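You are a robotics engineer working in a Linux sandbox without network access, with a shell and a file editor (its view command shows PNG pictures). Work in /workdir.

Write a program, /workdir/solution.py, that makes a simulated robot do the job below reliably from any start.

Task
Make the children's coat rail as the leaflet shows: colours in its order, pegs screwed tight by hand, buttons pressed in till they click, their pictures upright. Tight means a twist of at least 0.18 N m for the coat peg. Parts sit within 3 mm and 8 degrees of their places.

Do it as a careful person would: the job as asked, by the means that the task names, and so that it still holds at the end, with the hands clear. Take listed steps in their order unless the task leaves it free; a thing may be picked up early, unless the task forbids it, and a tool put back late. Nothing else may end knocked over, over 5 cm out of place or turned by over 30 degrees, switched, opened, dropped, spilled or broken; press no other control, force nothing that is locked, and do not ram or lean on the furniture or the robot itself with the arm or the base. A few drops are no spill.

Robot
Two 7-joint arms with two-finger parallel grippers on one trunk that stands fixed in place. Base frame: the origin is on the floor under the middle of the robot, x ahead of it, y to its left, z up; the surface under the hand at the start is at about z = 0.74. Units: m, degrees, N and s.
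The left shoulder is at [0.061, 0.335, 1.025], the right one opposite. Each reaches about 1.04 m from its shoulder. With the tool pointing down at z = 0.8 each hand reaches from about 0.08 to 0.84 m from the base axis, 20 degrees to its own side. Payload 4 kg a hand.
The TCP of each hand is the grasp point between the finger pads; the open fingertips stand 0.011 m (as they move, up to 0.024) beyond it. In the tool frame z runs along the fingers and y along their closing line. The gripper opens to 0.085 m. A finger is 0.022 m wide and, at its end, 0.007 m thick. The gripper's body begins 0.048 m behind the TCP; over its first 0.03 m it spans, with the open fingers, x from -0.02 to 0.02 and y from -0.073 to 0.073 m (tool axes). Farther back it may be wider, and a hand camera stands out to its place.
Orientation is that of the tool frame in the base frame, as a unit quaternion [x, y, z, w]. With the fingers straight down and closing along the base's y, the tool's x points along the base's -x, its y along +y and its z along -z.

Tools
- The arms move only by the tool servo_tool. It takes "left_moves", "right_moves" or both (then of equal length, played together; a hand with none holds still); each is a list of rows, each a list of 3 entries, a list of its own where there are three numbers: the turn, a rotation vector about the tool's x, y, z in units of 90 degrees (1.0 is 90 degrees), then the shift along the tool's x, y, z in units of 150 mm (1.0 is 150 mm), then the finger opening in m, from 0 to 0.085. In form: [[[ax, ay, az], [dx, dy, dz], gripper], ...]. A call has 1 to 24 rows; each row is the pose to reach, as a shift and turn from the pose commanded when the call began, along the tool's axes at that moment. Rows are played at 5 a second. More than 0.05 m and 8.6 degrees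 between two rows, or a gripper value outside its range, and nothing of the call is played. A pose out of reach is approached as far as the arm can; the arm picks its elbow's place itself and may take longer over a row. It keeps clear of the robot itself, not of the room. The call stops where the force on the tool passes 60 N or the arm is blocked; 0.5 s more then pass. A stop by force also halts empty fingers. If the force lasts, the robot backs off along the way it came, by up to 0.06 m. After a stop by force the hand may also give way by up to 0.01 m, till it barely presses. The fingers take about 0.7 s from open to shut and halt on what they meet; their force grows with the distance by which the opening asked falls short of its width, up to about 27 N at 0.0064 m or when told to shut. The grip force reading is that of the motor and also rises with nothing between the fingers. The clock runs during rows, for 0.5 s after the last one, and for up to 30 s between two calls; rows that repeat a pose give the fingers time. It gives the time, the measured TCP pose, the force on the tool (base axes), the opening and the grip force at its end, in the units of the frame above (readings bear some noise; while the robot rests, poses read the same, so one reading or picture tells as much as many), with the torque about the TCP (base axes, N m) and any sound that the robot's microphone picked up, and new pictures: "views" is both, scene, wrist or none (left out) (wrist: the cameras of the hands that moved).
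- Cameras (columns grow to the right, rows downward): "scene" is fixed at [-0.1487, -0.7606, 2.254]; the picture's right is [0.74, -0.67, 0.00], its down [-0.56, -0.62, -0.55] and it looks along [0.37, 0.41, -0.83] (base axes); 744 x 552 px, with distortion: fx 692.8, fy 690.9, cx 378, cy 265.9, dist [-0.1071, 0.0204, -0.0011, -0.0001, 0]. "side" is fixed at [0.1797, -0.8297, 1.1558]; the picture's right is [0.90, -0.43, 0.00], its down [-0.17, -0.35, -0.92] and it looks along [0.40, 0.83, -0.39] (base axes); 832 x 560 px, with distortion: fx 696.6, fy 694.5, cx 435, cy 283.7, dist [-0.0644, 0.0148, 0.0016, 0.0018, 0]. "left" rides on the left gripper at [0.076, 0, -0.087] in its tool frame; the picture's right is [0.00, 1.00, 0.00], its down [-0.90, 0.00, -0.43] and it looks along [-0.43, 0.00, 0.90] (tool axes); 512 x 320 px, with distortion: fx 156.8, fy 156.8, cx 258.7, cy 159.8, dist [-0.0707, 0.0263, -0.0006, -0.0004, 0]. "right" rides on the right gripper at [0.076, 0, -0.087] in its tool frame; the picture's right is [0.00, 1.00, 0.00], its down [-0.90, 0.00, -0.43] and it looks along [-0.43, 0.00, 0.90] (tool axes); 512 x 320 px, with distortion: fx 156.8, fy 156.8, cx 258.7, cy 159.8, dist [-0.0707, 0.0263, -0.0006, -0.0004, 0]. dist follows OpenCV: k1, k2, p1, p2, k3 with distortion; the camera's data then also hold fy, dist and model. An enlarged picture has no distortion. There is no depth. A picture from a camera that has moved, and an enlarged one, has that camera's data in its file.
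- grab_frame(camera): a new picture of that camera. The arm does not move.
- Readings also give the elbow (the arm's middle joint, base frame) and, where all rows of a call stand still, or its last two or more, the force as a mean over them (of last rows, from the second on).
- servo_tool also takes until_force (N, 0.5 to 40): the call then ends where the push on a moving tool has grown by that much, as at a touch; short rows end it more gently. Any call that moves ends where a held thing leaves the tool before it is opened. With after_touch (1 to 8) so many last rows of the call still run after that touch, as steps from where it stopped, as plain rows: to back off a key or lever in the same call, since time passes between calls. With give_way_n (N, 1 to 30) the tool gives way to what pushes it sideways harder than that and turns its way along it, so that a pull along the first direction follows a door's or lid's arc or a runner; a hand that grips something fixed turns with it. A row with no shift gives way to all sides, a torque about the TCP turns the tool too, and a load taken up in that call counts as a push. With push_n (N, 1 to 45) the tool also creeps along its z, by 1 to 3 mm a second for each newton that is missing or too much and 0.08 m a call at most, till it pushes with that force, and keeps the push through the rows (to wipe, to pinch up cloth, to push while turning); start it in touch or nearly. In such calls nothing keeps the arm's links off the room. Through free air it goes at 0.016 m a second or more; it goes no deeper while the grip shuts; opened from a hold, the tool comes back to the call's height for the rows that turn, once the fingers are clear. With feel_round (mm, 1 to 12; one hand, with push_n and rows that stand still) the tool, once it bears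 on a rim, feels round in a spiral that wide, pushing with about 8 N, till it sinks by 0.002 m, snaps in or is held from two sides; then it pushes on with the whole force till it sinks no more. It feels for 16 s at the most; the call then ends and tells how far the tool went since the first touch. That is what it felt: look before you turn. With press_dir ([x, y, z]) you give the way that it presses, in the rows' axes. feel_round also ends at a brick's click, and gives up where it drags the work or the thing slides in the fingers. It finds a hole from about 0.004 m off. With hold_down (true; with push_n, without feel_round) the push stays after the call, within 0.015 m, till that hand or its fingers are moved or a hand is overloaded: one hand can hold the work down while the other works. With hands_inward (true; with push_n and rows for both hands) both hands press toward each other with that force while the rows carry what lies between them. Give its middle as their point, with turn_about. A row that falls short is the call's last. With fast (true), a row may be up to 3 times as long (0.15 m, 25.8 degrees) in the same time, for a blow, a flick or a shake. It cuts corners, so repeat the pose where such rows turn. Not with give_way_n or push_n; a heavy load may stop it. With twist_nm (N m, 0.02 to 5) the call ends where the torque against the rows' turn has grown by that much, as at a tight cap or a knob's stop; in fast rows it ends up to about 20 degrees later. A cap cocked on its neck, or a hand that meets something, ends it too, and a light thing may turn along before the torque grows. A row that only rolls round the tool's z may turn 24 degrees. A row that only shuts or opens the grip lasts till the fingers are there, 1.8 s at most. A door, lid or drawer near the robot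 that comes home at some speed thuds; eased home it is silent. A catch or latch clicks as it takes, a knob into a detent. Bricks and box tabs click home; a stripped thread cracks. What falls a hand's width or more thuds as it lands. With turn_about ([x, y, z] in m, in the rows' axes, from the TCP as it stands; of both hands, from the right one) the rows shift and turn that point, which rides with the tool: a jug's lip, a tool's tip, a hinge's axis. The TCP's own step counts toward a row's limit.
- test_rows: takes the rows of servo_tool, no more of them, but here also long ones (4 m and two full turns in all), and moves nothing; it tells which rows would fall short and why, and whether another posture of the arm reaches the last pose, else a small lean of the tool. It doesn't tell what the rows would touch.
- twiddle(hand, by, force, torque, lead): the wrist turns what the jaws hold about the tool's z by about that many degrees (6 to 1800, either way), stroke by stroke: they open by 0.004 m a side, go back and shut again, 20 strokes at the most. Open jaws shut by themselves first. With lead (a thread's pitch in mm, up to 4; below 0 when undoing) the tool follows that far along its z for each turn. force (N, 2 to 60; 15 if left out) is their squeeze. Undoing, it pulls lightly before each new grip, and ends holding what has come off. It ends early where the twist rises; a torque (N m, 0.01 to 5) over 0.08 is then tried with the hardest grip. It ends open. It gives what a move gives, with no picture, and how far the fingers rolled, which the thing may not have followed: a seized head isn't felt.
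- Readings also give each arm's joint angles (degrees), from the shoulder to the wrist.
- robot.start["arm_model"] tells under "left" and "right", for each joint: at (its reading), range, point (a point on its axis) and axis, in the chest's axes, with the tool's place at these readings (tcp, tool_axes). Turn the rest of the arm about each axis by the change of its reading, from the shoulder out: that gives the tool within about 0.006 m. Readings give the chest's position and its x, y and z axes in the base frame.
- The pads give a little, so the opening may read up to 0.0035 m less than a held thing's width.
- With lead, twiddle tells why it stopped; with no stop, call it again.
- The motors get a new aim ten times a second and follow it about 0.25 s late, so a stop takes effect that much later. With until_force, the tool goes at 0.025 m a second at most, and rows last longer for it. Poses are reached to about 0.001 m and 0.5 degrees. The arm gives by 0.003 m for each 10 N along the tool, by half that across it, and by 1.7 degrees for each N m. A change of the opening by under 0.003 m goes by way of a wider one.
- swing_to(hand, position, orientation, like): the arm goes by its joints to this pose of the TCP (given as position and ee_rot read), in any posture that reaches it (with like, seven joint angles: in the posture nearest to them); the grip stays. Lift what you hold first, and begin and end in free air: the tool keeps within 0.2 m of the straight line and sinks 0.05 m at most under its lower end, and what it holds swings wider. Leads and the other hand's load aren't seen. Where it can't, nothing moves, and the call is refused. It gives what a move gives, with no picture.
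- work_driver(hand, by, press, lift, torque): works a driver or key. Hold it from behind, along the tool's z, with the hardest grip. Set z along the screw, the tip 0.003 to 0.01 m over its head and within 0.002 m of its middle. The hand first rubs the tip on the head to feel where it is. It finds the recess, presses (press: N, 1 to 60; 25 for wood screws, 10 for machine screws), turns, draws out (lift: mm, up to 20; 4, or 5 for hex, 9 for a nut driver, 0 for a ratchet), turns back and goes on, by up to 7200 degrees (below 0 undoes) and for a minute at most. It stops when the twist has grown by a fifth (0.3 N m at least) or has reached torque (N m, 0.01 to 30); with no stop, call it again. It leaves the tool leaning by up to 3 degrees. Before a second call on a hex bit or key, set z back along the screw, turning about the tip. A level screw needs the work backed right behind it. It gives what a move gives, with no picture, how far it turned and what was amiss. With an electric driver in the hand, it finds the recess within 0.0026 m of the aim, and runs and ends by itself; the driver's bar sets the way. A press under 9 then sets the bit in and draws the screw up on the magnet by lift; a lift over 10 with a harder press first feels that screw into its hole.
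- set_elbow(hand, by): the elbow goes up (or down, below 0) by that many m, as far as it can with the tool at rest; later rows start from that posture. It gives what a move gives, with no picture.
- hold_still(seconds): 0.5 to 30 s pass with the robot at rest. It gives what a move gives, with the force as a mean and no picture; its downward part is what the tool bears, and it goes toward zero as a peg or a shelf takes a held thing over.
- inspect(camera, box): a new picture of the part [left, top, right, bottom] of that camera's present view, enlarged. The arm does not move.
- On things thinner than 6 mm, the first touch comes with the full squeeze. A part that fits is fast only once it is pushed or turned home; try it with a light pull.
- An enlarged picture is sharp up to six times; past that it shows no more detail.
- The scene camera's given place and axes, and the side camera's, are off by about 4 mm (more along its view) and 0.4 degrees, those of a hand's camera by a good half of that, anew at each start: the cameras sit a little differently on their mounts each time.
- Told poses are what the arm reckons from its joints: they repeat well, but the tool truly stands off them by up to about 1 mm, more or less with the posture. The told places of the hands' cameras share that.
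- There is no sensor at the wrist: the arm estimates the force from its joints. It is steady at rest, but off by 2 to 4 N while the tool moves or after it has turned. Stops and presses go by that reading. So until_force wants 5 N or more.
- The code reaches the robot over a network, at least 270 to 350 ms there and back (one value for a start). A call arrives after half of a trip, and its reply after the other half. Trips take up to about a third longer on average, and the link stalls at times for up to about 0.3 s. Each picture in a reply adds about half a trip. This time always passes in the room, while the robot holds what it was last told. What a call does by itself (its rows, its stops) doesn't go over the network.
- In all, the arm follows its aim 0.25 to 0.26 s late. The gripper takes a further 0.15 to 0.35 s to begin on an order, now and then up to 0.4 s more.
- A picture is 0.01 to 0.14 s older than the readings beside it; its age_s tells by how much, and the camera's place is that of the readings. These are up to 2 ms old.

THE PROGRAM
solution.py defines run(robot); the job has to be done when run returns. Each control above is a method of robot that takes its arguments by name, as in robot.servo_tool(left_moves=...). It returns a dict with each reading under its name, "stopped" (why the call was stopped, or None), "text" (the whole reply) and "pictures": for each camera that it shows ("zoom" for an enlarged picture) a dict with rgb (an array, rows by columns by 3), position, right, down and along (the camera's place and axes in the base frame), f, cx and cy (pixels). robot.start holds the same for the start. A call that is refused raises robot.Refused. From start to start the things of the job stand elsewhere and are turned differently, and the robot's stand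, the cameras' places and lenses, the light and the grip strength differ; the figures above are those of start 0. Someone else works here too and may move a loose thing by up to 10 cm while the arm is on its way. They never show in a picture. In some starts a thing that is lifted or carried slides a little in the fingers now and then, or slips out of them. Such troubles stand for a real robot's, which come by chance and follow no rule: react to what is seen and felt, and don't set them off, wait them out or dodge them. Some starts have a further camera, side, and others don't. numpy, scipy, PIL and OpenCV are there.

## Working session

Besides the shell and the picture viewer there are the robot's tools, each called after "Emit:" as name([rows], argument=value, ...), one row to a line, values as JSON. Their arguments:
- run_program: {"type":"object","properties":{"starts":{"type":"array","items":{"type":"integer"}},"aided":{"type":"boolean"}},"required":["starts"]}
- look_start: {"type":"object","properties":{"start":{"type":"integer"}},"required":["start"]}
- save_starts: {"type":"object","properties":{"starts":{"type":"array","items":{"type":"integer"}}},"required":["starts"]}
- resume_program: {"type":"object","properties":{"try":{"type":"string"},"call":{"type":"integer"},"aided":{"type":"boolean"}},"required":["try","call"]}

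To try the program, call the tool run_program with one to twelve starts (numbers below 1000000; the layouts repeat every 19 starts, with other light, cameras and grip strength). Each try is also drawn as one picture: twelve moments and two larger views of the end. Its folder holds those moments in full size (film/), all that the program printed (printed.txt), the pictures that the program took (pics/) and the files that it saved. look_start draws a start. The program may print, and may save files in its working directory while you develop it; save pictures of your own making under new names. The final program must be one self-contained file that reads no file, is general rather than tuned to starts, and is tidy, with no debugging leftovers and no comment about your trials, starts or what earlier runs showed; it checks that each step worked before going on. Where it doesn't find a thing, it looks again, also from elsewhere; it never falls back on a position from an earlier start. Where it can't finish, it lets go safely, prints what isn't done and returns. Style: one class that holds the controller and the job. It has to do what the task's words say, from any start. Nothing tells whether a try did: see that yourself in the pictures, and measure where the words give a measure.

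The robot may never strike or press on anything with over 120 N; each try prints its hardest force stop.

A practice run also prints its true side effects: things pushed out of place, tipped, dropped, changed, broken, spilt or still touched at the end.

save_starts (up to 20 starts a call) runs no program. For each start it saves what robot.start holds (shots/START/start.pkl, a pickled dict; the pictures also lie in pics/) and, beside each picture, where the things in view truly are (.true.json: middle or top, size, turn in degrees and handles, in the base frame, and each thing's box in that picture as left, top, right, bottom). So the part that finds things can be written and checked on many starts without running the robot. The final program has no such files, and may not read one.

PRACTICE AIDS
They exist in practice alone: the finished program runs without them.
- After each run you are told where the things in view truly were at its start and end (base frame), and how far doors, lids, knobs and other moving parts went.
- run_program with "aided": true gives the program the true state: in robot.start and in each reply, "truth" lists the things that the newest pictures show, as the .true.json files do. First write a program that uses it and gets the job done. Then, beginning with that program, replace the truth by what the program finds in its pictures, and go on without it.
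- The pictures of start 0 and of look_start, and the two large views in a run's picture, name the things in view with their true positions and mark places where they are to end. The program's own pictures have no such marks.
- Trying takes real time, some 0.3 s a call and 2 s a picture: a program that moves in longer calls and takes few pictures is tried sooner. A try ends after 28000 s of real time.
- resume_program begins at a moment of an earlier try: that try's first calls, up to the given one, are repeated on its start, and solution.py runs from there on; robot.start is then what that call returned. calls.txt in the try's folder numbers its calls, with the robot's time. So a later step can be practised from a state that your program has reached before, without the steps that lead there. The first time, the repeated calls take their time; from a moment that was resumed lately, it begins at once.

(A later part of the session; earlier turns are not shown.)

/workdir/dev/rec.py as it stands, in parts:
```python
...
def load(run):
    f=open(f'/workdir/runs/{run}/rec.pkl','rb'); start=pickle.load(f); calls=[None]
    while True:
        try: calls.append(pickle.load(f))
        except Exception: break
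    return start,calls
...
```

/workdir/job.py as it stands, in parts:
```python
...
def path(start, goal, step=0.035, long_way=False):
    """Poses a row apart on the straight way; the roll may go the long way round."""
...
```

```bash
cd /workdir && sed -n 980,1436p solution.py
```

```text
                if self.in_sight(apply(self.board, socket)):
                    view = self.close_up(apply(self.board, socket), 0.035)
                    _, pose = slide(view, SHAPES['socket'], self.board @ pose_of(socket), 0.014)
                    score, pose = fit_level(view, SHAPES['socket'], pose, 0.005)
                    if score > 0.5:
                        sights.append((view, socket, project(view, pose[:3, 3])))
        if len(sights) < 7:
            raise RuntimeError('cannot make out the sockets')
        spread = np.array([0.003] * 3 + [0.005] * 3 + [0.02, 0.02, 0.03])

        def board_of(scaled):
            x, y, yaw = (scaled * spread)[6:]
            return shifted(self.board @ pose_of(0, turn(UP, np.degrees(yaw))), [x, y, 0])

        def misses(scaled):
            fix, board = (scaled * spread)[:6], board_of(scaled)
            errors = [(project(corrected(view, fix), apply(board, socket)) - pixel) * (view.eye[2] - BOARD) / view.f
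                      for view, socket, pixel in sights]
            return np.r_[scaled, np.ravel(errors) / (0.2 * MM)]

        scaled = least_squares(misses, np.zeros(9), loss='soft_l1').x
        arm.gains = WOOD / np.median([view.tint for view, _, _ in sights], axis=0)
        arm.camera_fix = (scaled * spread)[:6]
        arm.offset[:2] -= (scaled * spread)[6:8]
        self.board[:3, :3] = board_of(scaled)[:3, :3]

    def measure_layout(self):
        """Finds the edges of mat, table and leaflet: each is where wood begins or ends."""
        views = []

        def edge(x, y, way, half_width, height, wood):
            steps = np.arange(0, 0.4, MM)
            crosswise = np.linspace(-half_width, half_width, 25)[:, None] * np.cross(UP, way)
            lines = [x, y, height] + steps[:, None, None] * way + crosswise
            pixels = [project(view, apply(self.board, lines)) for view in views]
            seen = sum(inside(view, at).sum(1) for view, at in zip(views, pixels))
            wooden = sum((inside(view, at) * sample(view.wood, at)).sum(1) for view, at in zip(views, pixels))
            changed = (seen > 0) & ((wooden > seen / 2) == wood) | (seen == 0) & (not wood)
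            runs = np.flatnonzero(np.convolve(changed, np.ones(8), 'valid') == 8)
            return np.dot([x, y, 0], np.abs(way)) + way.sum() * steps[runs[0]] if len(runs) else np.nan

        for sideways in (0.25, 0.12, 0.36):
            views += self.tour(sideways)
            x, y = BOARD_HALF
            front, back = (edge(s * (x + 0.02), 0, s * AHEAD, y, MAT, True) for s in (-1, 1))
            right, left = (edge(0, s * (y + 0.03), s * LEFT, 0.09, MAT, True) for s in (-1, 1))
            table = [edge(-0.1, end + 0.02 * s, s * LEFT, 0.1, TABLE, False) for s, end in ((-1, right), (1, left))]
            foot = edge(back + 0.008, 0, AHEAD, 0.15, TABLE + 0.001, False)
            ends = [edge(foot + 0.006, 0, s * LEFT, 0.002, TABLE + 0.009, True) for s in (-1, 1)]
            if np.isfinite([front, back, right, left, foot, *table, *ends]).all():
                self.layout = Record(mat=np.array([[front, back], [right, left]]), table=table, leaflet_ends=ends,
                                     leaflet=self.board @ pose_of([foot, 0, TABLE], turn(LEFT, LEAFLET_LEAN)))
                return
        raise RuntimeError('cannot make out the mat and the leaflet')

    def read_leaflet(self):
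        """Reads the order of the colours from the last two of the three panels in the bottom row."""
        self.use('right')
        right, left = self.layout.leaflet_ends
        width = (left - right) / 3
        for aside, panel in product((0, -0.06), (0.52, 1.5)):
            middle = apply(self.layout.leaflet, [0, right + panel * width, 0.055])
            self.travel(pointing_down(middle + [-0.13, aside, 0.14], -10, 30), 0.085)
            view = self.close_up(middle, 0.05)
            along, up = np.meshgrid(np.linspace(-0.46, 0.46, 240) * width, np.linspace(-0.03, 0.03, 100))
            pixels = project(view, middle + np.dstack([0 * up, along, up]) @ self.layout.leaflet[:3, :3].T)
            places = {colour: along[sample(mask, pixels) > 0] for colour, mask in view.colours.items()}
            if min(map(len, places.values())) > 25:
                order = sorted(places, key=lambda colour: -np.median(places[colour]))
                gaps = -np.diff([np.median(places[colour]) for colour in order])
                if gaps.min() > 0.6 * gaps.max():
                    self.order = order
                    return
        raise RuntimeError('cannot read the leaflet')

    # ------------------------------------------------------------ finding the parts

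    def tour(self, sideways):
        """Takes both hands over the table in turn, and yields what they see."""
        for hand in sorted(SIDES, key=lambda hand: hand != self.hand):
            self.use(hand)
            for ahead, height, lean in ((-0.19, 0.24, 0), (-0.02, 0.21, 0), (0.14, 0.18, 15)):
                place = apply(self.board, [ahead, sideways * SIDES[hand], TABLE + height])
                self.raise_elbow()
                for yaw in (10, 30, 50):
                    if self.travel(pointing_down(place, yaw * SIDES[hand], lean), 0.085, optional=True):
                        yield from map(self.picture, HALVES)
                        break

    def search(self, enough):
        """Looks the table over, from other places each time, until there is enough."""
        for sideways, thorough in ((0.25, False), (0.07, True), (0.36, True), (0.2, True)):
            for view in self.tour(sideways) if not enough() else []:
                self.scan(view, thorough=thorough)
                if thorough and enough():
                    return

    def all_found(self):
        return all(sum(part.kind == kind for part in self.parts) >= len(SLOTS) for kind in STEPS)

    def choose(self, kind, slot):
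        """The part for a slot. Of the pegs, one that lies on the board goes first, then the leftmost."""
        colour = None if kind == 'peg' else self.order[slot]
        wanted = len(SLOTS) - sum(done == 'peg' for done, _ in self.fitted) if kind == 'peg' else 1

        def fitting():
            return [part for part in self.parts if part.loose and (part.kind, part.colour) == (kind, colour)]

        self.search(lambda: len(fitting()) >= wanted)
        if not fitting():
            raise RuntimeError('cannot find it')
        return max(fitting(), key=lambda part: (self.ground(part.pose[:3, 3]) == BOARD, part.pose[1, 3]))

    def loose_near(self, pose, distance, but):
        def away(part):
            return norm((part.pose - pose)[:2, 3])

        near = [part for part in self.parts if part.loose and part is not but and away(part) < distance]
        return sorted(near, key=away)

    def scan(self, view, near=None, thorough=False):
        """Takes a close look at whatever in a wide view is not yet known to be there."""
        leads = [(('button', 'collar'), colour, point) for colour, mask in view.colours.items()
                 for point in patches(view, mask, MAT + 0.006, 200, 4000)]
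        leads += [(('peg',), None, point) for point in self.peg_leads(view, thorough)]
        for kinds, colour, point in leads:
            ray = unit(point - view.eye)
            slack = 0.008 if near is not None and norm(point - near) < 0.12 else 0.022
            known = any(norm(np.cross(ray, part.pose[:3, 3] - view.eye)) < (slack if part.loose else 0.03)
                        for part in self.parts if part.colour == colour and part.kind in kinds)
            if not known and self.on_table(point):
                self.examine(kinds, colour, point)
        for point in patches(view, view.wood, MAT + 0.005, 15, 150):
            on_mat = all(self.ground(point + 0.02 * way) == MAT for way in (AHEAD, -AHEAD, LEFT, -LEFT))
            if on_mat and not any(norm(part.pose[:3, 3] - point) < SHAPES[part.kind].radius for part in self.parts):
                self.examine_dowel(point)

    def on_table(self, point):
        x, y, _ = apply(inv(self.board), point)
        foot = apply(inv(self.board), self.layout.leaflet[:3, 3])[0]
        before_leaflet = self.layout.leaflet_ends[0] < y < self.layout.leaflet_ends[1]
        return self.layout.table[0] < y < self.layout.table[1] and x < foot + (0.03 if before_leaflet else 0.12)

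    def peg_leads(self, view, thorough):
        """Places where the edges look like a standing peg or, if thorough, a leaning or lying one."""
        shape, leads = SHAPES['peg'], []
        for axes, reach in [([UP], 0.024)] + [(tilted_axes((45, 86), 20), 0.04)] * thorough:
            for x, y in product(np.arange(0.2, 1, 2 * reach), np.arange(-0.72, 0.73, 2 * reach)):
                centre = np.array([x, y, MAT + 0.02])
                if inside(view, project(view, centre), -30) and self.on_table(centre - reach * AHEAD):
                    poses = [stood([x, y, self.ground(centre) + rest_height(shape, axis)], axis) for axis in axes]
                    score, pose = max((slide(view, shape, pose, reach, 0.002) for pose in poses), key=lambda s: s[0])
                    head = project(view, apply(pose, circle(0.008, 0.02, 1)[0]))[None]
                    if score > 0.3 and (sample(view.wood, head) & ~sample(view.colours['yellow'], head)).mean() > 0.7:
                        leads.append((score, pose[:3, 3]))
        return [point for _, point in sorted(leads, key=lambda lead: -lead[0])[:8]]

    def examine(self, kinds, colour, point, expected=None):
        """Looks closely at a place for a part of these kinds, and notes and returns the one found."""
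        view = self.close_up(point, 0.05)

        def resting(kind, axis):
            centre = cast(view, project(view, point), self.ground(point) + rest_height(SHAPES[kind], axis))
            return kind, stood(centre, axis)

        first = [(expected.kind, expected.pose)] if expected else [resting(kind, UP) for kind in kinds]
        fits = best_fits(view, first, 0.014)
        if fits[0].score < 0.65 or not lies_flat(fits[0].pose):
            axes = [UP] + (tilted_axes((45, 86), 24) if 'peg' in kinds else tilted_axes((27, 60, 90), 12))
            fits += best_fits(view, [resting(kind, axis) for kind in kinds for axis in axes], 0.014)
        best = max(fits, key=lambda found: found.score)
        # An empty socket has the outline of a peg's head, but of a peg sunk into the board.
        sunk = self.gap_under(SHAPES[best.kind], best.pose) < -0.015
        body = project(view, apply(best.pose, 0.85 * skin(SHAPES[best.kind])))
        painted = sample(view.colours.get(colour, view.wood), body[None]).mean() > 0.5
        in_place = expected is not None and apart(best.pose, expected.pose)[0] < 0.006
        if best.score < 0.5 or sunk or not (painted or in_place):
            return None
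        part = self.record(best.kind, colour, best.pose)
        if part.loose:
            self.update(part, view, [found for found in fits if found.kind == part.kind])
        return part

    def examine_dowel(self, point):
        """Notes one of the pins that stand on the mat, which the fingertips have to miss."""
        view, shape = self.close_up(point, 0.025), SHAPES['dowel']
        score, pose = fit_level(view, shape, slide(view, shape, pose_of(point), 0.006, 0.0007)[1])
        top, around = (project(view, apply(pose, circle(radius, shape.half, 1)[0]))[None] for radius in (0.002, 0.006))
        if score > 0.35 and sample(view.wood, top).mean() > 0.7 and sample(view.bare, around).mean() > 0.55:
            self.record('dowel', None, pose).pose = pose

    def record(self, kind, colour, pose):
        """The record of a part, made if there is none yet."""
        for part in self.parts:
            if (part.kind, part.colour) == (kind, colour) and (colour or apart(part.pose, pose)[0] < 0.025):
                return part
        self.parts.append(Record(kind=kind, colour=colour, pose=pose, loose=kind != 'dowel', grip=None,
                                 sightings=[], sure=False))
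        return self.parts[-1]

    def update(self, part, view, fits):
        """Takes the fit that sights from other sides bear out: in one picture, a tilted part
        has the outline of its mirror image."""
        way = unit(view.eye - fits[0].pose[:3, 3])

        def support(found):
            return max([0] + [old.score for old in part.sightings if angle(old.way, way) > 15
                              and apart(old.pose, found.pose)[0] < 0.012
                              and abs(old.pose[:3, 2] @ found.pose[:3, 2]) > np.cos(np.radians(12))])

        best = max(fits, key=lambda found: found.score + 0.4 * support(found))
        pose = self.bed(view, SHAPES[part.kind], best.pose)
        part.sure = (pose is not None and lies_flat(pose)) or support(best) > 0.45
        part.sightings += [Record(way=way, score=found.score, pose=found.pose) for found in fits]
        pose = best.pose if pose is None else pose
        if part.kind == 'button':
            part.pose = read_face(view, pose)
        else:
            part.pose = stood(pose[:3, 3], pose[:3, 2], part.pose[:3, 0])

    def bed(self, view, shape, pose):
        """Sharpens a pose by the knowledge that the part rests on a surface; None if it seems to be higher up."""
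        flat = lies_flat(pose)
        if flat:
            pose = stood(pose[:3, 3], UP * np.sign(pose[2, 2]))
        gap = self.gap_under(shape, pose)
        if gap > 0.0055:
            return None
        pose = pose_of(cast(view, project(view, pose[:3, 3]), pose[2, 3] - gap), pose[:3, :3])
        return fit(view, shape, pose, 1e-6, [1e-6 if flat else 0.02] * 2, (1, 0.7, 0.5))[1]

    def study(self, part):
        """Looks at a part from further sides while its pose is in doubt."""
        for back, aside in ((0.04, -0.08), (0.04, 0.08), (0.1, 0)):
            if not part.sure:
                self.use('left' if part.pose[1, 3] > 0 else 'right')
                over = part.pose[:3, 3] + [-back, aside, 0.11]
                if self.travel(pointing_down(over, 15 * SIDES[self.hand], 10), 0.085, optional=True):
                    self.measure(part)

    def forget(self, part):
        self.parts = [other for other in self.parts if other is not part]

    def measure(self, part):
        """Measures a part where it is thought to lie. If it is gone, looks about and gives up the try."""
        if not self.in_sight(part.pose[:3, 3]):
            return
        if self.examine((part.kind,), part.colour, part.pose[:3, 3], part) is not part:
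            self.forget(part)
            self.move(backed(self.tool(), 0.04))
            for box in HALVES:
                self.scan(self.picture(box))
            raise RuntimeError('it is not where it was')

    def measure_grip(self):
        """Measures how the held part lies in the fingers: between the pads it can only shift and pitch."""
        part = self.held
        shape = SHAPES[part.kind]
        view = self.close_up((self.tool() @ part.grip)[:3, 3], 0.035)
        tool, pivot = self.tool(), pose_of(shape.hold * UP)
        axis = unit(part.grip[:3, 2] * [1, 0, 1])
        expected = tool @ pose_of(part.grip[:3, 3], np.column_stack([np.cross(LEFT, axis), LEFT, axis]))
        for pitches, reach in (([0], 0.004), (range(-48, 49, 8), 0.014)):
            guesses = [(part.kind, expected @ pivot @ pose_of(0, turn(LEFT, pitch)) @ inv(pivot)) for pitch in pitches]
            best = best_fits(view, guesses, reach, tilt=(1e-6, 0.1))[0]
            if best.score > 0.55:
                break
        if best.score < 0.4 or not self.gripping():
            raise RuntimeError('cannot see it between the fingers')
        pose = best.pose
        if angle(pose[:3, 2], -tool[:3, 2]) < 2:
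            _, pose = fit_level(view, shape, stood(pose[:3, 3], -tool[:3, 2]), 0.005)
        pose = stood(pose[:3, 3], pose[:3, 2], (tool @ part.grip)[:3, 0])
        if part.kind == 'button' and angle(pose[:3, 2], unit(view.eye - pose[:3, 3])) < 70:
            pose = read_face(view, pose)
        part.grip = inv(tool) @ pose

    def measure_seat(self, kind, seat):
        """Measures the socket or stud with the camera of the hand that is about to meet it."""
        mark = SHAPES['socket' if kind == 'button' else 'stud']
        top = BOARD if kind == 'button' else BOARD + 0.015
        pose = pose_of(seat[:3, 3] * LEVEL + (top - mark.half) * UP)
        view = self.close_up(pose[:3, 3], 0.025)
        score, pose = fit_level(view, mark, slide(view, mark, pose, 0.004, 0.0005)[1])
        if score < 0.4:
            raise RuntimeError('cannot make out its place on the board')
        return shifted(seat, (pose - seat)[:3, 3] * LEVEL)

    def check_seated(self, part, seat):
        """What is wrong, if anything, with a part that has been put into its seat."""
        view = self.close_up(seat[:3, 3], 0.04)
        best = best_fits(view, [(part.kind, seat)], 0.005)[0]
        if best.score < 0.4 or apart(best.pose, seat)[0] > 0.004 or not lies_flat(best.pose):
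            return 'it does not sit in its place'
        part.pose = fit_level(view, SHAPES[part.kind], seat)[1]
        if part.kind == 'button' and apart(read_face(view, part.pose), seat)[1] > 7:
            return 'its picture is not upright'
        return None

    # ------------------------------------------------------------ the cameras

    def picture(self, box):
        """An enlarged view from the working hand. Its camera's place tells the tool's better than the readings do."""
        arm = self.arms[self.hand]
        view = make_view(self.call('inspect', camera=self.hand, box=box)['pictures']['zoom'], arm.gains)
        arm.misreading = (self.told_pose(self.hand) - pose_of(view.eye, view.axes.T) @ inv(CAMERA))[:3, 3]
        view.eye += arm.offset
        return corrected(view, arm.camera_fix)

    def whole_view(self):
        """The camera of the working hand as it stands now."""
        arm = self.arms[self.hand]
        camera = self.tool() @ CAMERA
        return Record(eye=camera[:3, 3], axes=camera[:3, :3].T, f=arm.f, centre=arm.centre, size=arm.size)

    def in_sight(self, point):
        column, row = project(self.whole_view(), point)
        return 40 < column < 470 and 30 < row < 200

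    def close_up(self, point, half_height):
        view = self.whole_view()
        half = max(27, view.f * half_height / max(0.05, (point - view.eye) @ view.axes[2])) * np.array([1.6, 1])
        half = np.minimum(half, view.size / 2)
        middle = np.clip(project(view, point), half, view.size - half)
        return self.picture([int(round(edge)) for edge in (*(middle - half), *(middle + half))])

    # ------------------------------------------------------------ the arms

    def make_arm(self, hand):
        model, picture = self.state['arm_model'][hand], self.state['pictures'][hand]
        chest = pose_of(self.state['chest position'], np.transpose(self.state['chest axes']))
        return Record(at=np.array(model['at']), points=apply(chest, model['point']),
                      axes=unit(np.array(model['axis']) @ chest[:3, :3].T),
                      tool=chest @ pose_of(model['tcp'], np.transpose(model['tool_axes'])),
                      f=picture['f'], centre=np.array([picture['cx'], picture['cy']]),
                      size=np.array(picture['rgb'].shape[1::-1]), camera_fix=np.zeros(6), gains=np.ones(3),
                      offset=np.zeros(3), misreading=np.zeros(3), opening=0.085)

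    def call(self, control, **arguments):
        try:
            reply = getattr(self.robot, control)(**arguments)
        except self.robot.Refused as refusal:
            raise RuntimeError(f'{control} was refused: {refusal}') from refusal
        self.state.update(reply)
        self.heard += str(reply.get('heard', ''))
        return reply

    def told_pose(self, hand):
        return pose_of(self.state[hand + '_position'], Rotation.from_quat(self.state[hand + '_ee_rot']).as_matrix())

    def tool(self, hand=None):
        arm = self.arms[hand or self.hand]
        return shifted(self.told_pose(hand or self.hand), arm.offset - arm.misreading)

    def joints(self, hand):
        return np.radians(self.state[hand + '_joint angles'])

    def gripping(self):
        width = self.state[self.hand + '_gripper_width']
        return self.held is not None and abs(width - 2 * SHAPES[self.held.kind].radius) < 0.004

    def cloud(self):
        """Points of the working hand and of what it holds."""
        if not self.held:
            return hull(self.arms[self.hand].opening)
        shape = SHAPES[self.held.kind]
        return np.vstack([hull(2 * shape.radius), apply(self.held.grip, skin(shape))])

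    def follow(self, poses, **options):
        """Plays poses as rows; gives the reason if the robot stopped short."""
        for first in range(0, len(poses), 24):
            steps = [inv(self.tool()) @ pose for pose in poses[first:first + 24]]
            rows = [[(rotvec(step[:3, :3]) / (np.pi / 2)).tolist(), (step[:3, 3] / 0.15).tolist(),
                     self.arms[self.hand].opening] for step in steps]
            stopped = self.call('servo_tool', **{self.hand + '_moves': rows}, **options)['stopped']
            if self.held and not self.gripping():
                raise RuntimeError('it has slipped out of the fingers')
            if stopped:
                return stopped
        return None

    def traverse(self, poses):
        stopped = self.follow(poses)
        if stopped or apart(self.tool(), poses[-1])[0] > 0.015:
            raise RuntimeError(f'the hand did not get through: {stopped or "it fell short"}')

    def move(self, goal, step=0.02):
        self.traverse(path(self.tool(), goal, step))

    def travel(self, goal, opening=None, optional=False):
        """Goes to a pose over the top of everything on the table."""
        arm = self.arms[self.hand]
        cloud = self.cloud() if opening is None else np.vstack([self.cloud(), hull(opening)])
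        way = self.route(self.hand, self.tool(), self.joints(self.hand), goal, cloud, self.obstacles())
        if not way and not optional:
            raise RuntimeError('found no way there')
        for leg in way.legs if way else []:
            if opening is not None and (leg is way.legs[-1] or norm((leg[-1] - self.tool())[:2, 3]) > 0.005):
                arm.opening = opening
            self.traverse(leg)
        return way is not None

    def approach(self, *goals, step=0.002):
        """Goes gently through these poses until the hand or its load touches; True if it did."""
        poses = sum((path(start, goal, step) for start, goal in zip((self.tool(),) + goals, goals)), [])
        return bool(self.follow(poses, until_force=8))

    def lower(self, most):
        return self.approach(shifted(self.tool(), -most * UP))

    def push(self, newtons, **options):
        self.follow([self.tool()] * 5, push_n=newtons, **options)

    def set_fingers(self, opening):
        self.arms[self.hand].opening = opening
        self.follow([self.tool()])

    def use(self, hand):
        if hand != self.hand:
            self.rest()
            self.hand = hand

    def rest_pose(self):
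        return pointing_down(REST * [1, SIDES[self.hand], 1], 45 * SIDES[self.hand])

    def rest(self):
        """Takes the working arm out of the other's way; by its joints, if the wrist has no straight way there."""
        if apart(self.tool(), self.rest_pose())[0] > 0.03:
            self.raise_elbow()
            if not self.travel(self.rest_pose(), 0.085, optional=True):
                self.follow(path(self.tool(), shifted(self.tool(), 0.1 * UP), 0.02))
                self.swing_to_rest()
            self.raise_elbow()

    def swing_to_rest(self):
        pose = self.rest_pose()
        self.call('swing_to', hand=self.hand, position=pose[:3, 3].tolist(), like=REST_JOINTS,
                  orientation=Rotation.from_matrix(pose[:3, :3]).as_quat().tolist())

    def straighten(self):
        """Brings both arms to their rests, with the elbows up and every joint well inside its range."""
        for hand in SIDES:
            self.hand = hand
            try:
                self.swing_to_rest()
            except RuntimeError:
                self.rest()

    def raise_elbow(self):
        """Brings the working arm's elbow back up when it has drifted to a side."""
        points = arm_state(self.arms[self.hand], self.joints(self.hand))[2]
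        if abs(unit(np.cross(UP, points[5] - points[1])) @ (points[3] - points[1])) > 0.07:
            self.call('set_elbow', hand=self.hand, by=0.1)


def run(robot):
    CoatRail(robot).build()
```

```bash
cd /workdir && sed -n 268,400p runs/017_start48/calls.txt | paste - - - | column -t; ls runs/017_start48/pics | grep png | tr '\n' ' '
```

```text
000_left.png 000_right.png 000_scene.png 000_side.png 005_zoom.png 010_zoom.png 015_zoom.png 016_zoom.png 017_zoom.png 020_zoom.png 021_zoom.png 022_zoom.png 024_zoom.png 026_zoom.png 027_zoom.png 029_zoom.png 030_zoom.png 032_zoom.png 034_zoom.png 035_zoom.png 036_zoom.png 043_zoom.png 048_zoom.png 049_zoom.png 050_zoom.png 052_zoom.png 053_zoom.png 055_zoom.png 057_zoom.png 058_zoom.png 059_zoom.png 062_zoom.png 063_zoom.png 064_zoom.png 067_zoom.png 068_zoom.png 069_zoom.png 073_zoom.png 074_zoom.png 076_zoom.png 077_zoom.png 080_zoom.png 081_zoom.png 085_zoom.png 086_zoom.png 088_zoom.png 089_zoom.png 092_zoom.png 093_zoom.png 095_zoom.png 098_zoom.png 099_zoom.png 100_zoom.png 102_zoom.png 103_zoom.png 104_zoom.png 106_zoom.png 107_zoom.png 108_zoom.png 109_zoom.png 110_zoom.png 111_zoom.png 112_zoom.png 113_zoom.png 116_zoom.png 117_zoom.png 118_zoom.png 119_zoom.png 120_zoom.png 121_zoom.png 122_zoom.png 123_zoom.png 124_zoom.png 128_zoom.png 129_zoom.png 130_zoom.png 131_zoom.png 132_zoom.png 135_zoom.png 136_zoom.png 137_zoom.png 138_zoom.png 139_zoom.png 140_zoom.png 142_zoom.png 144_zoom.png 145_zoom.png 146_zoom.png 147_zoom.png 151_zoom.png 152_zoom.png 154_zoom.png 159_zoom.png 163_zoom.png 171_zoom.png 172_zoom.png 174_zoom.png 178_zoom.png 184_zoom.png 185_zoom.png 188_zoom.png 192_zoom.png 196_zoom.png 197_zoom.png 199_zoom.png 204_zoom.png 209_zoom.png 210_zoom.png 212_zoom.png 214_zoom.png 218_zoom.png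 221_zoom.png 222_zoom.png 223_zoom.png 224_zoom.png 225_zoom.png 227_zoom.png 231_zoom.png 236_zoom.png 237_zoom.png 239_zoom.png 243_zoom.png 247_zoom.png 248_zoom.png 250_zoom.png 254_zoom.png 260_zoom.png 261_zoom.png 263_zoom.png 267_zoom.png 269_zoom.png 270_zoom.png 273_zoom.png 275_zoom.png 276_zoom.png 277_zoom.png 278_zoom.png 280_zoom.png 281_zoom.png 283_zoom.png 287_zoom.png 292_zoom.png 293_zoom.png 295_zoom.png 299_zoom.png 303_zoom.png 304_zoom.png 306_zoom.png 310_zoom.png 314_zoom.png 315_zoom.png 317_zoom.png 320_zoom.png 325_zoom.png 326_zoom.png 328_zoom.png 335_zoom.png 336_zoom.png 338_zoom.png 347_zoom.png 348_zoom.png 349_zoom.png 350_zoom.png 351_zoom.png 353_zoom.png 357_zoom.png 362_zoom.png 363_zoom.png 365_zoom.png 369_zoom.png 371_zoom.png 372_zoom.png 374_zoom.png 379_zoom.png 383_zoom.png 384_zoom.png 386_zoom.png 390_zoom.png 392_zoom.png 393_zoom.png 395_zoom.png 400_zoom.png 404_zoom.png 409_zoom.png 410_zoom.png 412_zoom.png 417_zoom.png 421_zoom.png 422_zoom.png 424_zoom.png 428_zoom.png 430_zoom.png 431_zoom.png 432_zoom.png 434_zoom.png 439_zoom.png 443_zoom.png 444_zoom.png 446_zoom.png 450_zoom.png 452_zoom.png 454_zoom.png 455_zoom.png 458_zoom.png 462_zoom.png 466_zoom.png 472_zoom.png 473_zoom.png 475_zoom.png 480_zoom.png 484_zoom.png 485_zoom.png 487_zoom.png 491_zoom.png 495_zoom.png 496_zoom.png 498_zoom.png 503_zoom.png 507_zoom.png 512_zoom.png 513_zoom.png 515_zoom.png 519_zoom.png 523_zoom.png 524_zoom.png 526_zoom.png 535_zoom.png 538_zoom.png 539_zoom.png 540_zoom.png 542_zoom.png 546_zoom.png 550_zoom.png 551_zoom.png 553_zoom.png 561_zoom.png 564_zoom.png 565_zoom.png 567_zoom.png 571_zoom.png 575_zoom.png 580_zoom.png 581_zoom.png 583_zoom.png 587_zoom.png 591_zoom.png 592_zoom.png 595_zoom.png 602_zoom.png 606_zoom.png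 607_zoom.png 609_zoom.png 613_zoom.png 617_zoom.png 622_zoom.png 623_zoom.png 625_zoom.png 629_zoom.png 633_zoom.png 634_zoom.png 636_zoom.png 643_zoom.png 646_zoom.png 647_zoom.png 650_zoom.png 654_zoom.png 659_zoom.png 664_zoom.png 665_zoom.png 667_zoom.png 671_zoom.png 675_zoom.png 676_zoom.png 678_zoom.png 685_zoom.png bash: column: command not found
```

```bash
cd /workdir && sed -n 268,400p runs/017_start48/calls.txt | paste - - - ; python3 - <<'E'
import cv2, glob, numpy as np, os
fs=sorted(glob.glob('runs/017_start48/pics/*_zoom.png'))
fs=[f for f in fs if 335<=int(os.path.basename(f)[:3])<=432]
tiles=[]
for f in fs:
    im=cv2.imread(f); im=cv2.resize(im,(320,200)); cv2.putText(im,os.path.basename(f)[:3],(4,18),0,0.6,(0,0,255),2); tiles.append(im)
while len(tiles)%6: tiles.append(np.zeros_like(tiles[0]))
cv2.imwrite('dev/s48_sheet.png',np.vstack([np.hstack(tiles[i:i+6]) for i in range(0,len(tiles),6)]))
print(len(fs))
E
```

```text
268 379.1 s inspect	269 381.7 s servo_tool	270 383.9 s servo_tool
271 385.5 s servo_tool	272 385.9 s inspect	273 387.7 s servo_tool
274 389.5 s servo_tool	275 390.7 s servo_tool	276 391.0 s inspect
277 391.5 s inspect	278 393.6 s servo_tool	279 393.9 s inspect
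280 395.7 s servo_tool	281 396.0 s inspect	282 399.3 s servo_tool
283 400.7 s servo_tool	284 401.7 s servo_tool	285 402.9 s servo_tool
286 403.3 s inspect	287 403.8 s inspect	288 406.0 s servo_tool
289 406.3 s inspect	290 409.7 s servo_tool	291 427.5 s servo_tool
292 428.9 s servo_tool	293 429.9 s servo_tool	294 431.1 s servo_tool
295 431.5 s inspect	296 432.0 s inspect	297 434.2 s servo_tool
298 434.5 s inspect	299 437.9 s servo_tool	300 455.4 s servo_tool
301 457.0 s servo_tool	302 458.6 s servo_tool	303 460.4 s servo_tool
304 461.9 s set_elbow	305 464.2 s servo_tool	306 464.5 s inspect
307 465.4 s inspect	308 465.9 s inspect	309 466.4 s inspect
310 466.9 s inspect	311 469.0 s servo_tool	312 469.4 s inspect
313 472.2 s servo_tool	314 474.5 s servo_tool	315 476.1 s servo_tool
316 476.5 s inspect	317 478.1 s servo_tool	318 479.1 s servo_tool
319 480.1 s servo_tool	320 480.4 s inspect	321 481.1 s inspect
322 483.2 s servo_tool	323 483.5 s inspect	324 486.9 s servo_tool
325 489.3 s servo_tool	326 491.2 s servo_tool	327 491.5 s inspect
328 495.6 s servo_tool	329 495.9 s inspect	330 496.6 s inspect
331 499.2 s servo_tool	332 499.6 s inspect	333 502.3 s servo_tool
334 504.2 s servo_tool	335 505.8 s servo_tool	336 506.1 s inspect
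337 507.9 s servo_tool	338 510.9 s servo_tool	339 512.0 s servo_tool
340 512.3 s inspect	341 512.9 s inspect	342 515.2 s servo_tool
343 515.5 s inspect	344 519.0 s servo_tool	345 521.1 s servo_tool
346 522.9 s servo_tool	347 523.2 s inspect	348 526.1 s servo_tool
349 526.4 s inspect	350 527.2 s inspect	351 529.4 s servo_tool
352 529.7 s inspect	353 532.5 s servo_tool	354 534.4 s servo_tool
355 536.2 s servo_tool	356 536.5 s inspect	357 538.3 s servo_tool
358 541.6 s servo_tool	359 543.0 s servo_tool	360 543.4 s inspect
361 547.0 s servo_tool	362 548.8 s servo_tool	363 550.8 s servo_tool
364 552.6 s servo_tool	365 553.0 s inspect	366 553.8 s inspect
367 555.6 s servo_tool	368 556.0 s inspect	369 558.8 s servo_tool
370 560.8 s servo_tool	371 563.1 s servo_tool	372 563.5 s inspect
373 565.2 s servo_tool	374 567.2 s servo_tool	375 568.2 s servo_tool
376 568.6 s inspect	377 569.1 s inspect	378 571.1 s servo_tool
379 571.4 s inspect	380 574.9 s servo_tool	381 576.8 s servo_tool
382 578.6 s servo_tool	383 579.0 s inspect	384 583.0 s servo_tool
385 583.3 s inspect	386 584.0 s inspect	387 584.5 s inspect
388 586.6 s servo_tool	389 586.9 s inspect	390 589.7 s servo_tool
391 591.9 s servo_tool	392 593.5 s servo_tool	393 593.8 s inspect
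394 595.7 s servo_tool	395 599.7 s servo_tool	396 600.7 s servo_tool
397 601.0 s inspect	398 601.5 s inspect	399 603.5 s servo_tool
400 603.8 s inspect		
38
```

View /workdir/dev/s48_sheet.png

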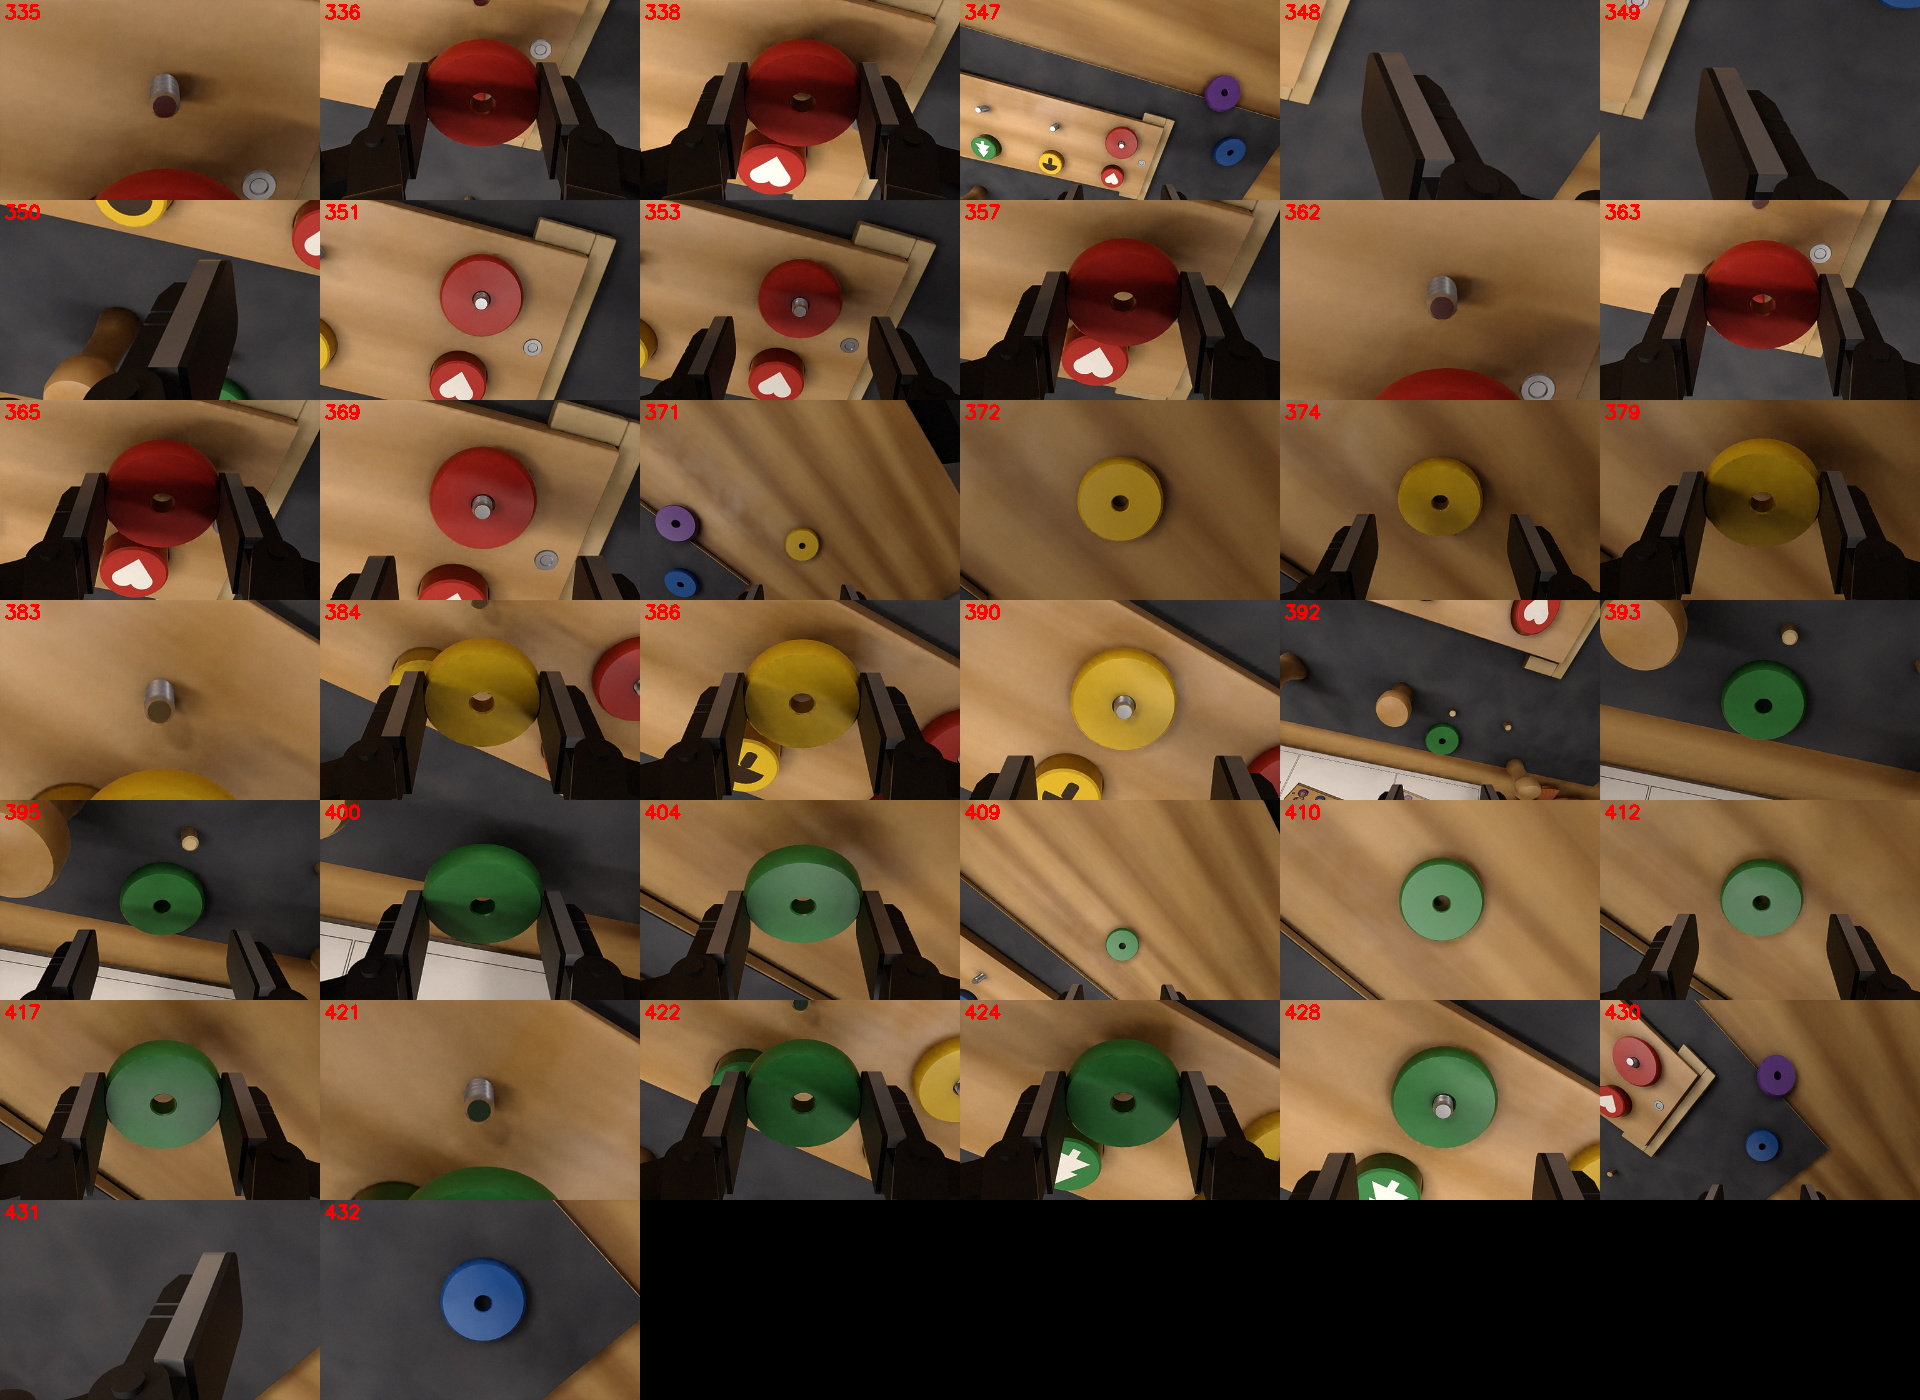

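```bash
cd /workdir && python3 - <<'E'
import cv2, glob, numpy as np, os, json
fs=sorted(glob.glob('runs/017_start48/pics/*_zoom.png'))
fs=[f for f in fs if 303<=int(os.path.basename(f)[:3])<=369 and int(os.path.basename(f)[:3]) not in (347,348,349,350)]
tiles=[]
for f in fs:
    im=cv2.imread(f); im=cv2.resize(im,(384,240)); cv2.putText(im,os.path.basename(f)[:3],(4,18),0,0.6,(0,0,255),2); tiles.append(im)
    j=json.load(open(f[:-4]+'.json'))
    print(os.path.basename(f), {k:j[k] for k in j if k in ('position','along')})
while len(tiles)%5: tiles.append(np.zeros_like(tiles[0]))
cv2.imwrite('dev/s48_sheet2.png',np.vstack([np.hstack(tiles[i:i+5]) for i in range(0,len(tiles),5)]))
E
```

```text
303_zoom.png {'position': [0.6095, 0.2399, 0.9706], 'along': [0.4158, 0.1117, -0.9025]}
304_zoom.png {'position': [0.6094, 0.2399, 0.9708], 'along': [0.4159, 0.1115, -0.9025]}
306_zoom.png {'position': [0.6096, 0.2396, 0.8896], 'along': [0.4159, 0.1116, -0.9025]}
310_zoom.png {'position': [0.6094, 0.2399, 0.8855], 'along': [0.4151, 0.1129, -0.9028]}
314_zoom.png {'position': [0.4935, 0.1468, 0.9101], 'along': [0.4156, 0.1137, -0.9024]}
315_zoom.png {'position': [0.4935, 0.1469, 0.9103], 'along': [0.4157, 0.1136, -0.9024]}
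317_zoom.png {'position': [0.4672, 0.1419, 0.8954], 'along': [0.4111, 0.1052, -0.9055]}
320_zoom.png {'position': [0.4673, 0.1404, 0.8894], 'along': [0.4157, 0.1142, -0.9023]}
325_zoom.png {'position': [0.4944, 0.1484, 0.9053], 'along': [0.4204, 0.1094, -0.9008]}
326_zoom.png {'position': [0.4945, 0.1484, 0.9055], 'along': [0.4207, 0.1093, -0.9006]}
328_zoom.png {'position': [0.4669, 0.1408, 0.8895], 'along': [0.4096, 0.109, -0.9057]}
335_zoom.png {'position': [0.4935, 0.1472, 0.9048], 'along': [0.4181, 0.1182, -0.9007]}
336_zoom.png {'position': [0.4937, 0.1472, 0.905], 'along': [0.4183, 0.1181, -0.9006]}
338_zoom.png {'position': [0.4659, 0.1397, 0.8889], 'along': [0.4135, 0.1128, -0.9036]}
351_zoom.png {'position': [0.4661, 0.1428, 0.9915], 'along': [0.4223, 0.1003, -0.9009]}
353_zoom.png {'position': [0.4666, 0.1409, 0.9063], 'along': [0.4132, 0.1106, -0.9039]}
357_zoom.png {'position': [0.4667, 0.1401, 0.9009], 'along': [0.4161, 0.1126, -0.9023]}
362_zoom.png {'position': [0.4938, 0.1486, 0.9124], 'along': [0.4163, 0.1122, -0.9022]}
363_zoom.png {'position': [0.4939, 0.1486, 0.9126], 'along': [0.4164, 0.1122, -0.9022]}
365_zoom.png {'position': [0.4657, 0.1399, 0.8948], 'along': [0.4192, 0.1076, -0.9016]}
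369_zoom.png {'position': [0.4671, 0.1408, 0.9344], 'along': [0.4143, 0.1128, -0.9032]}
```

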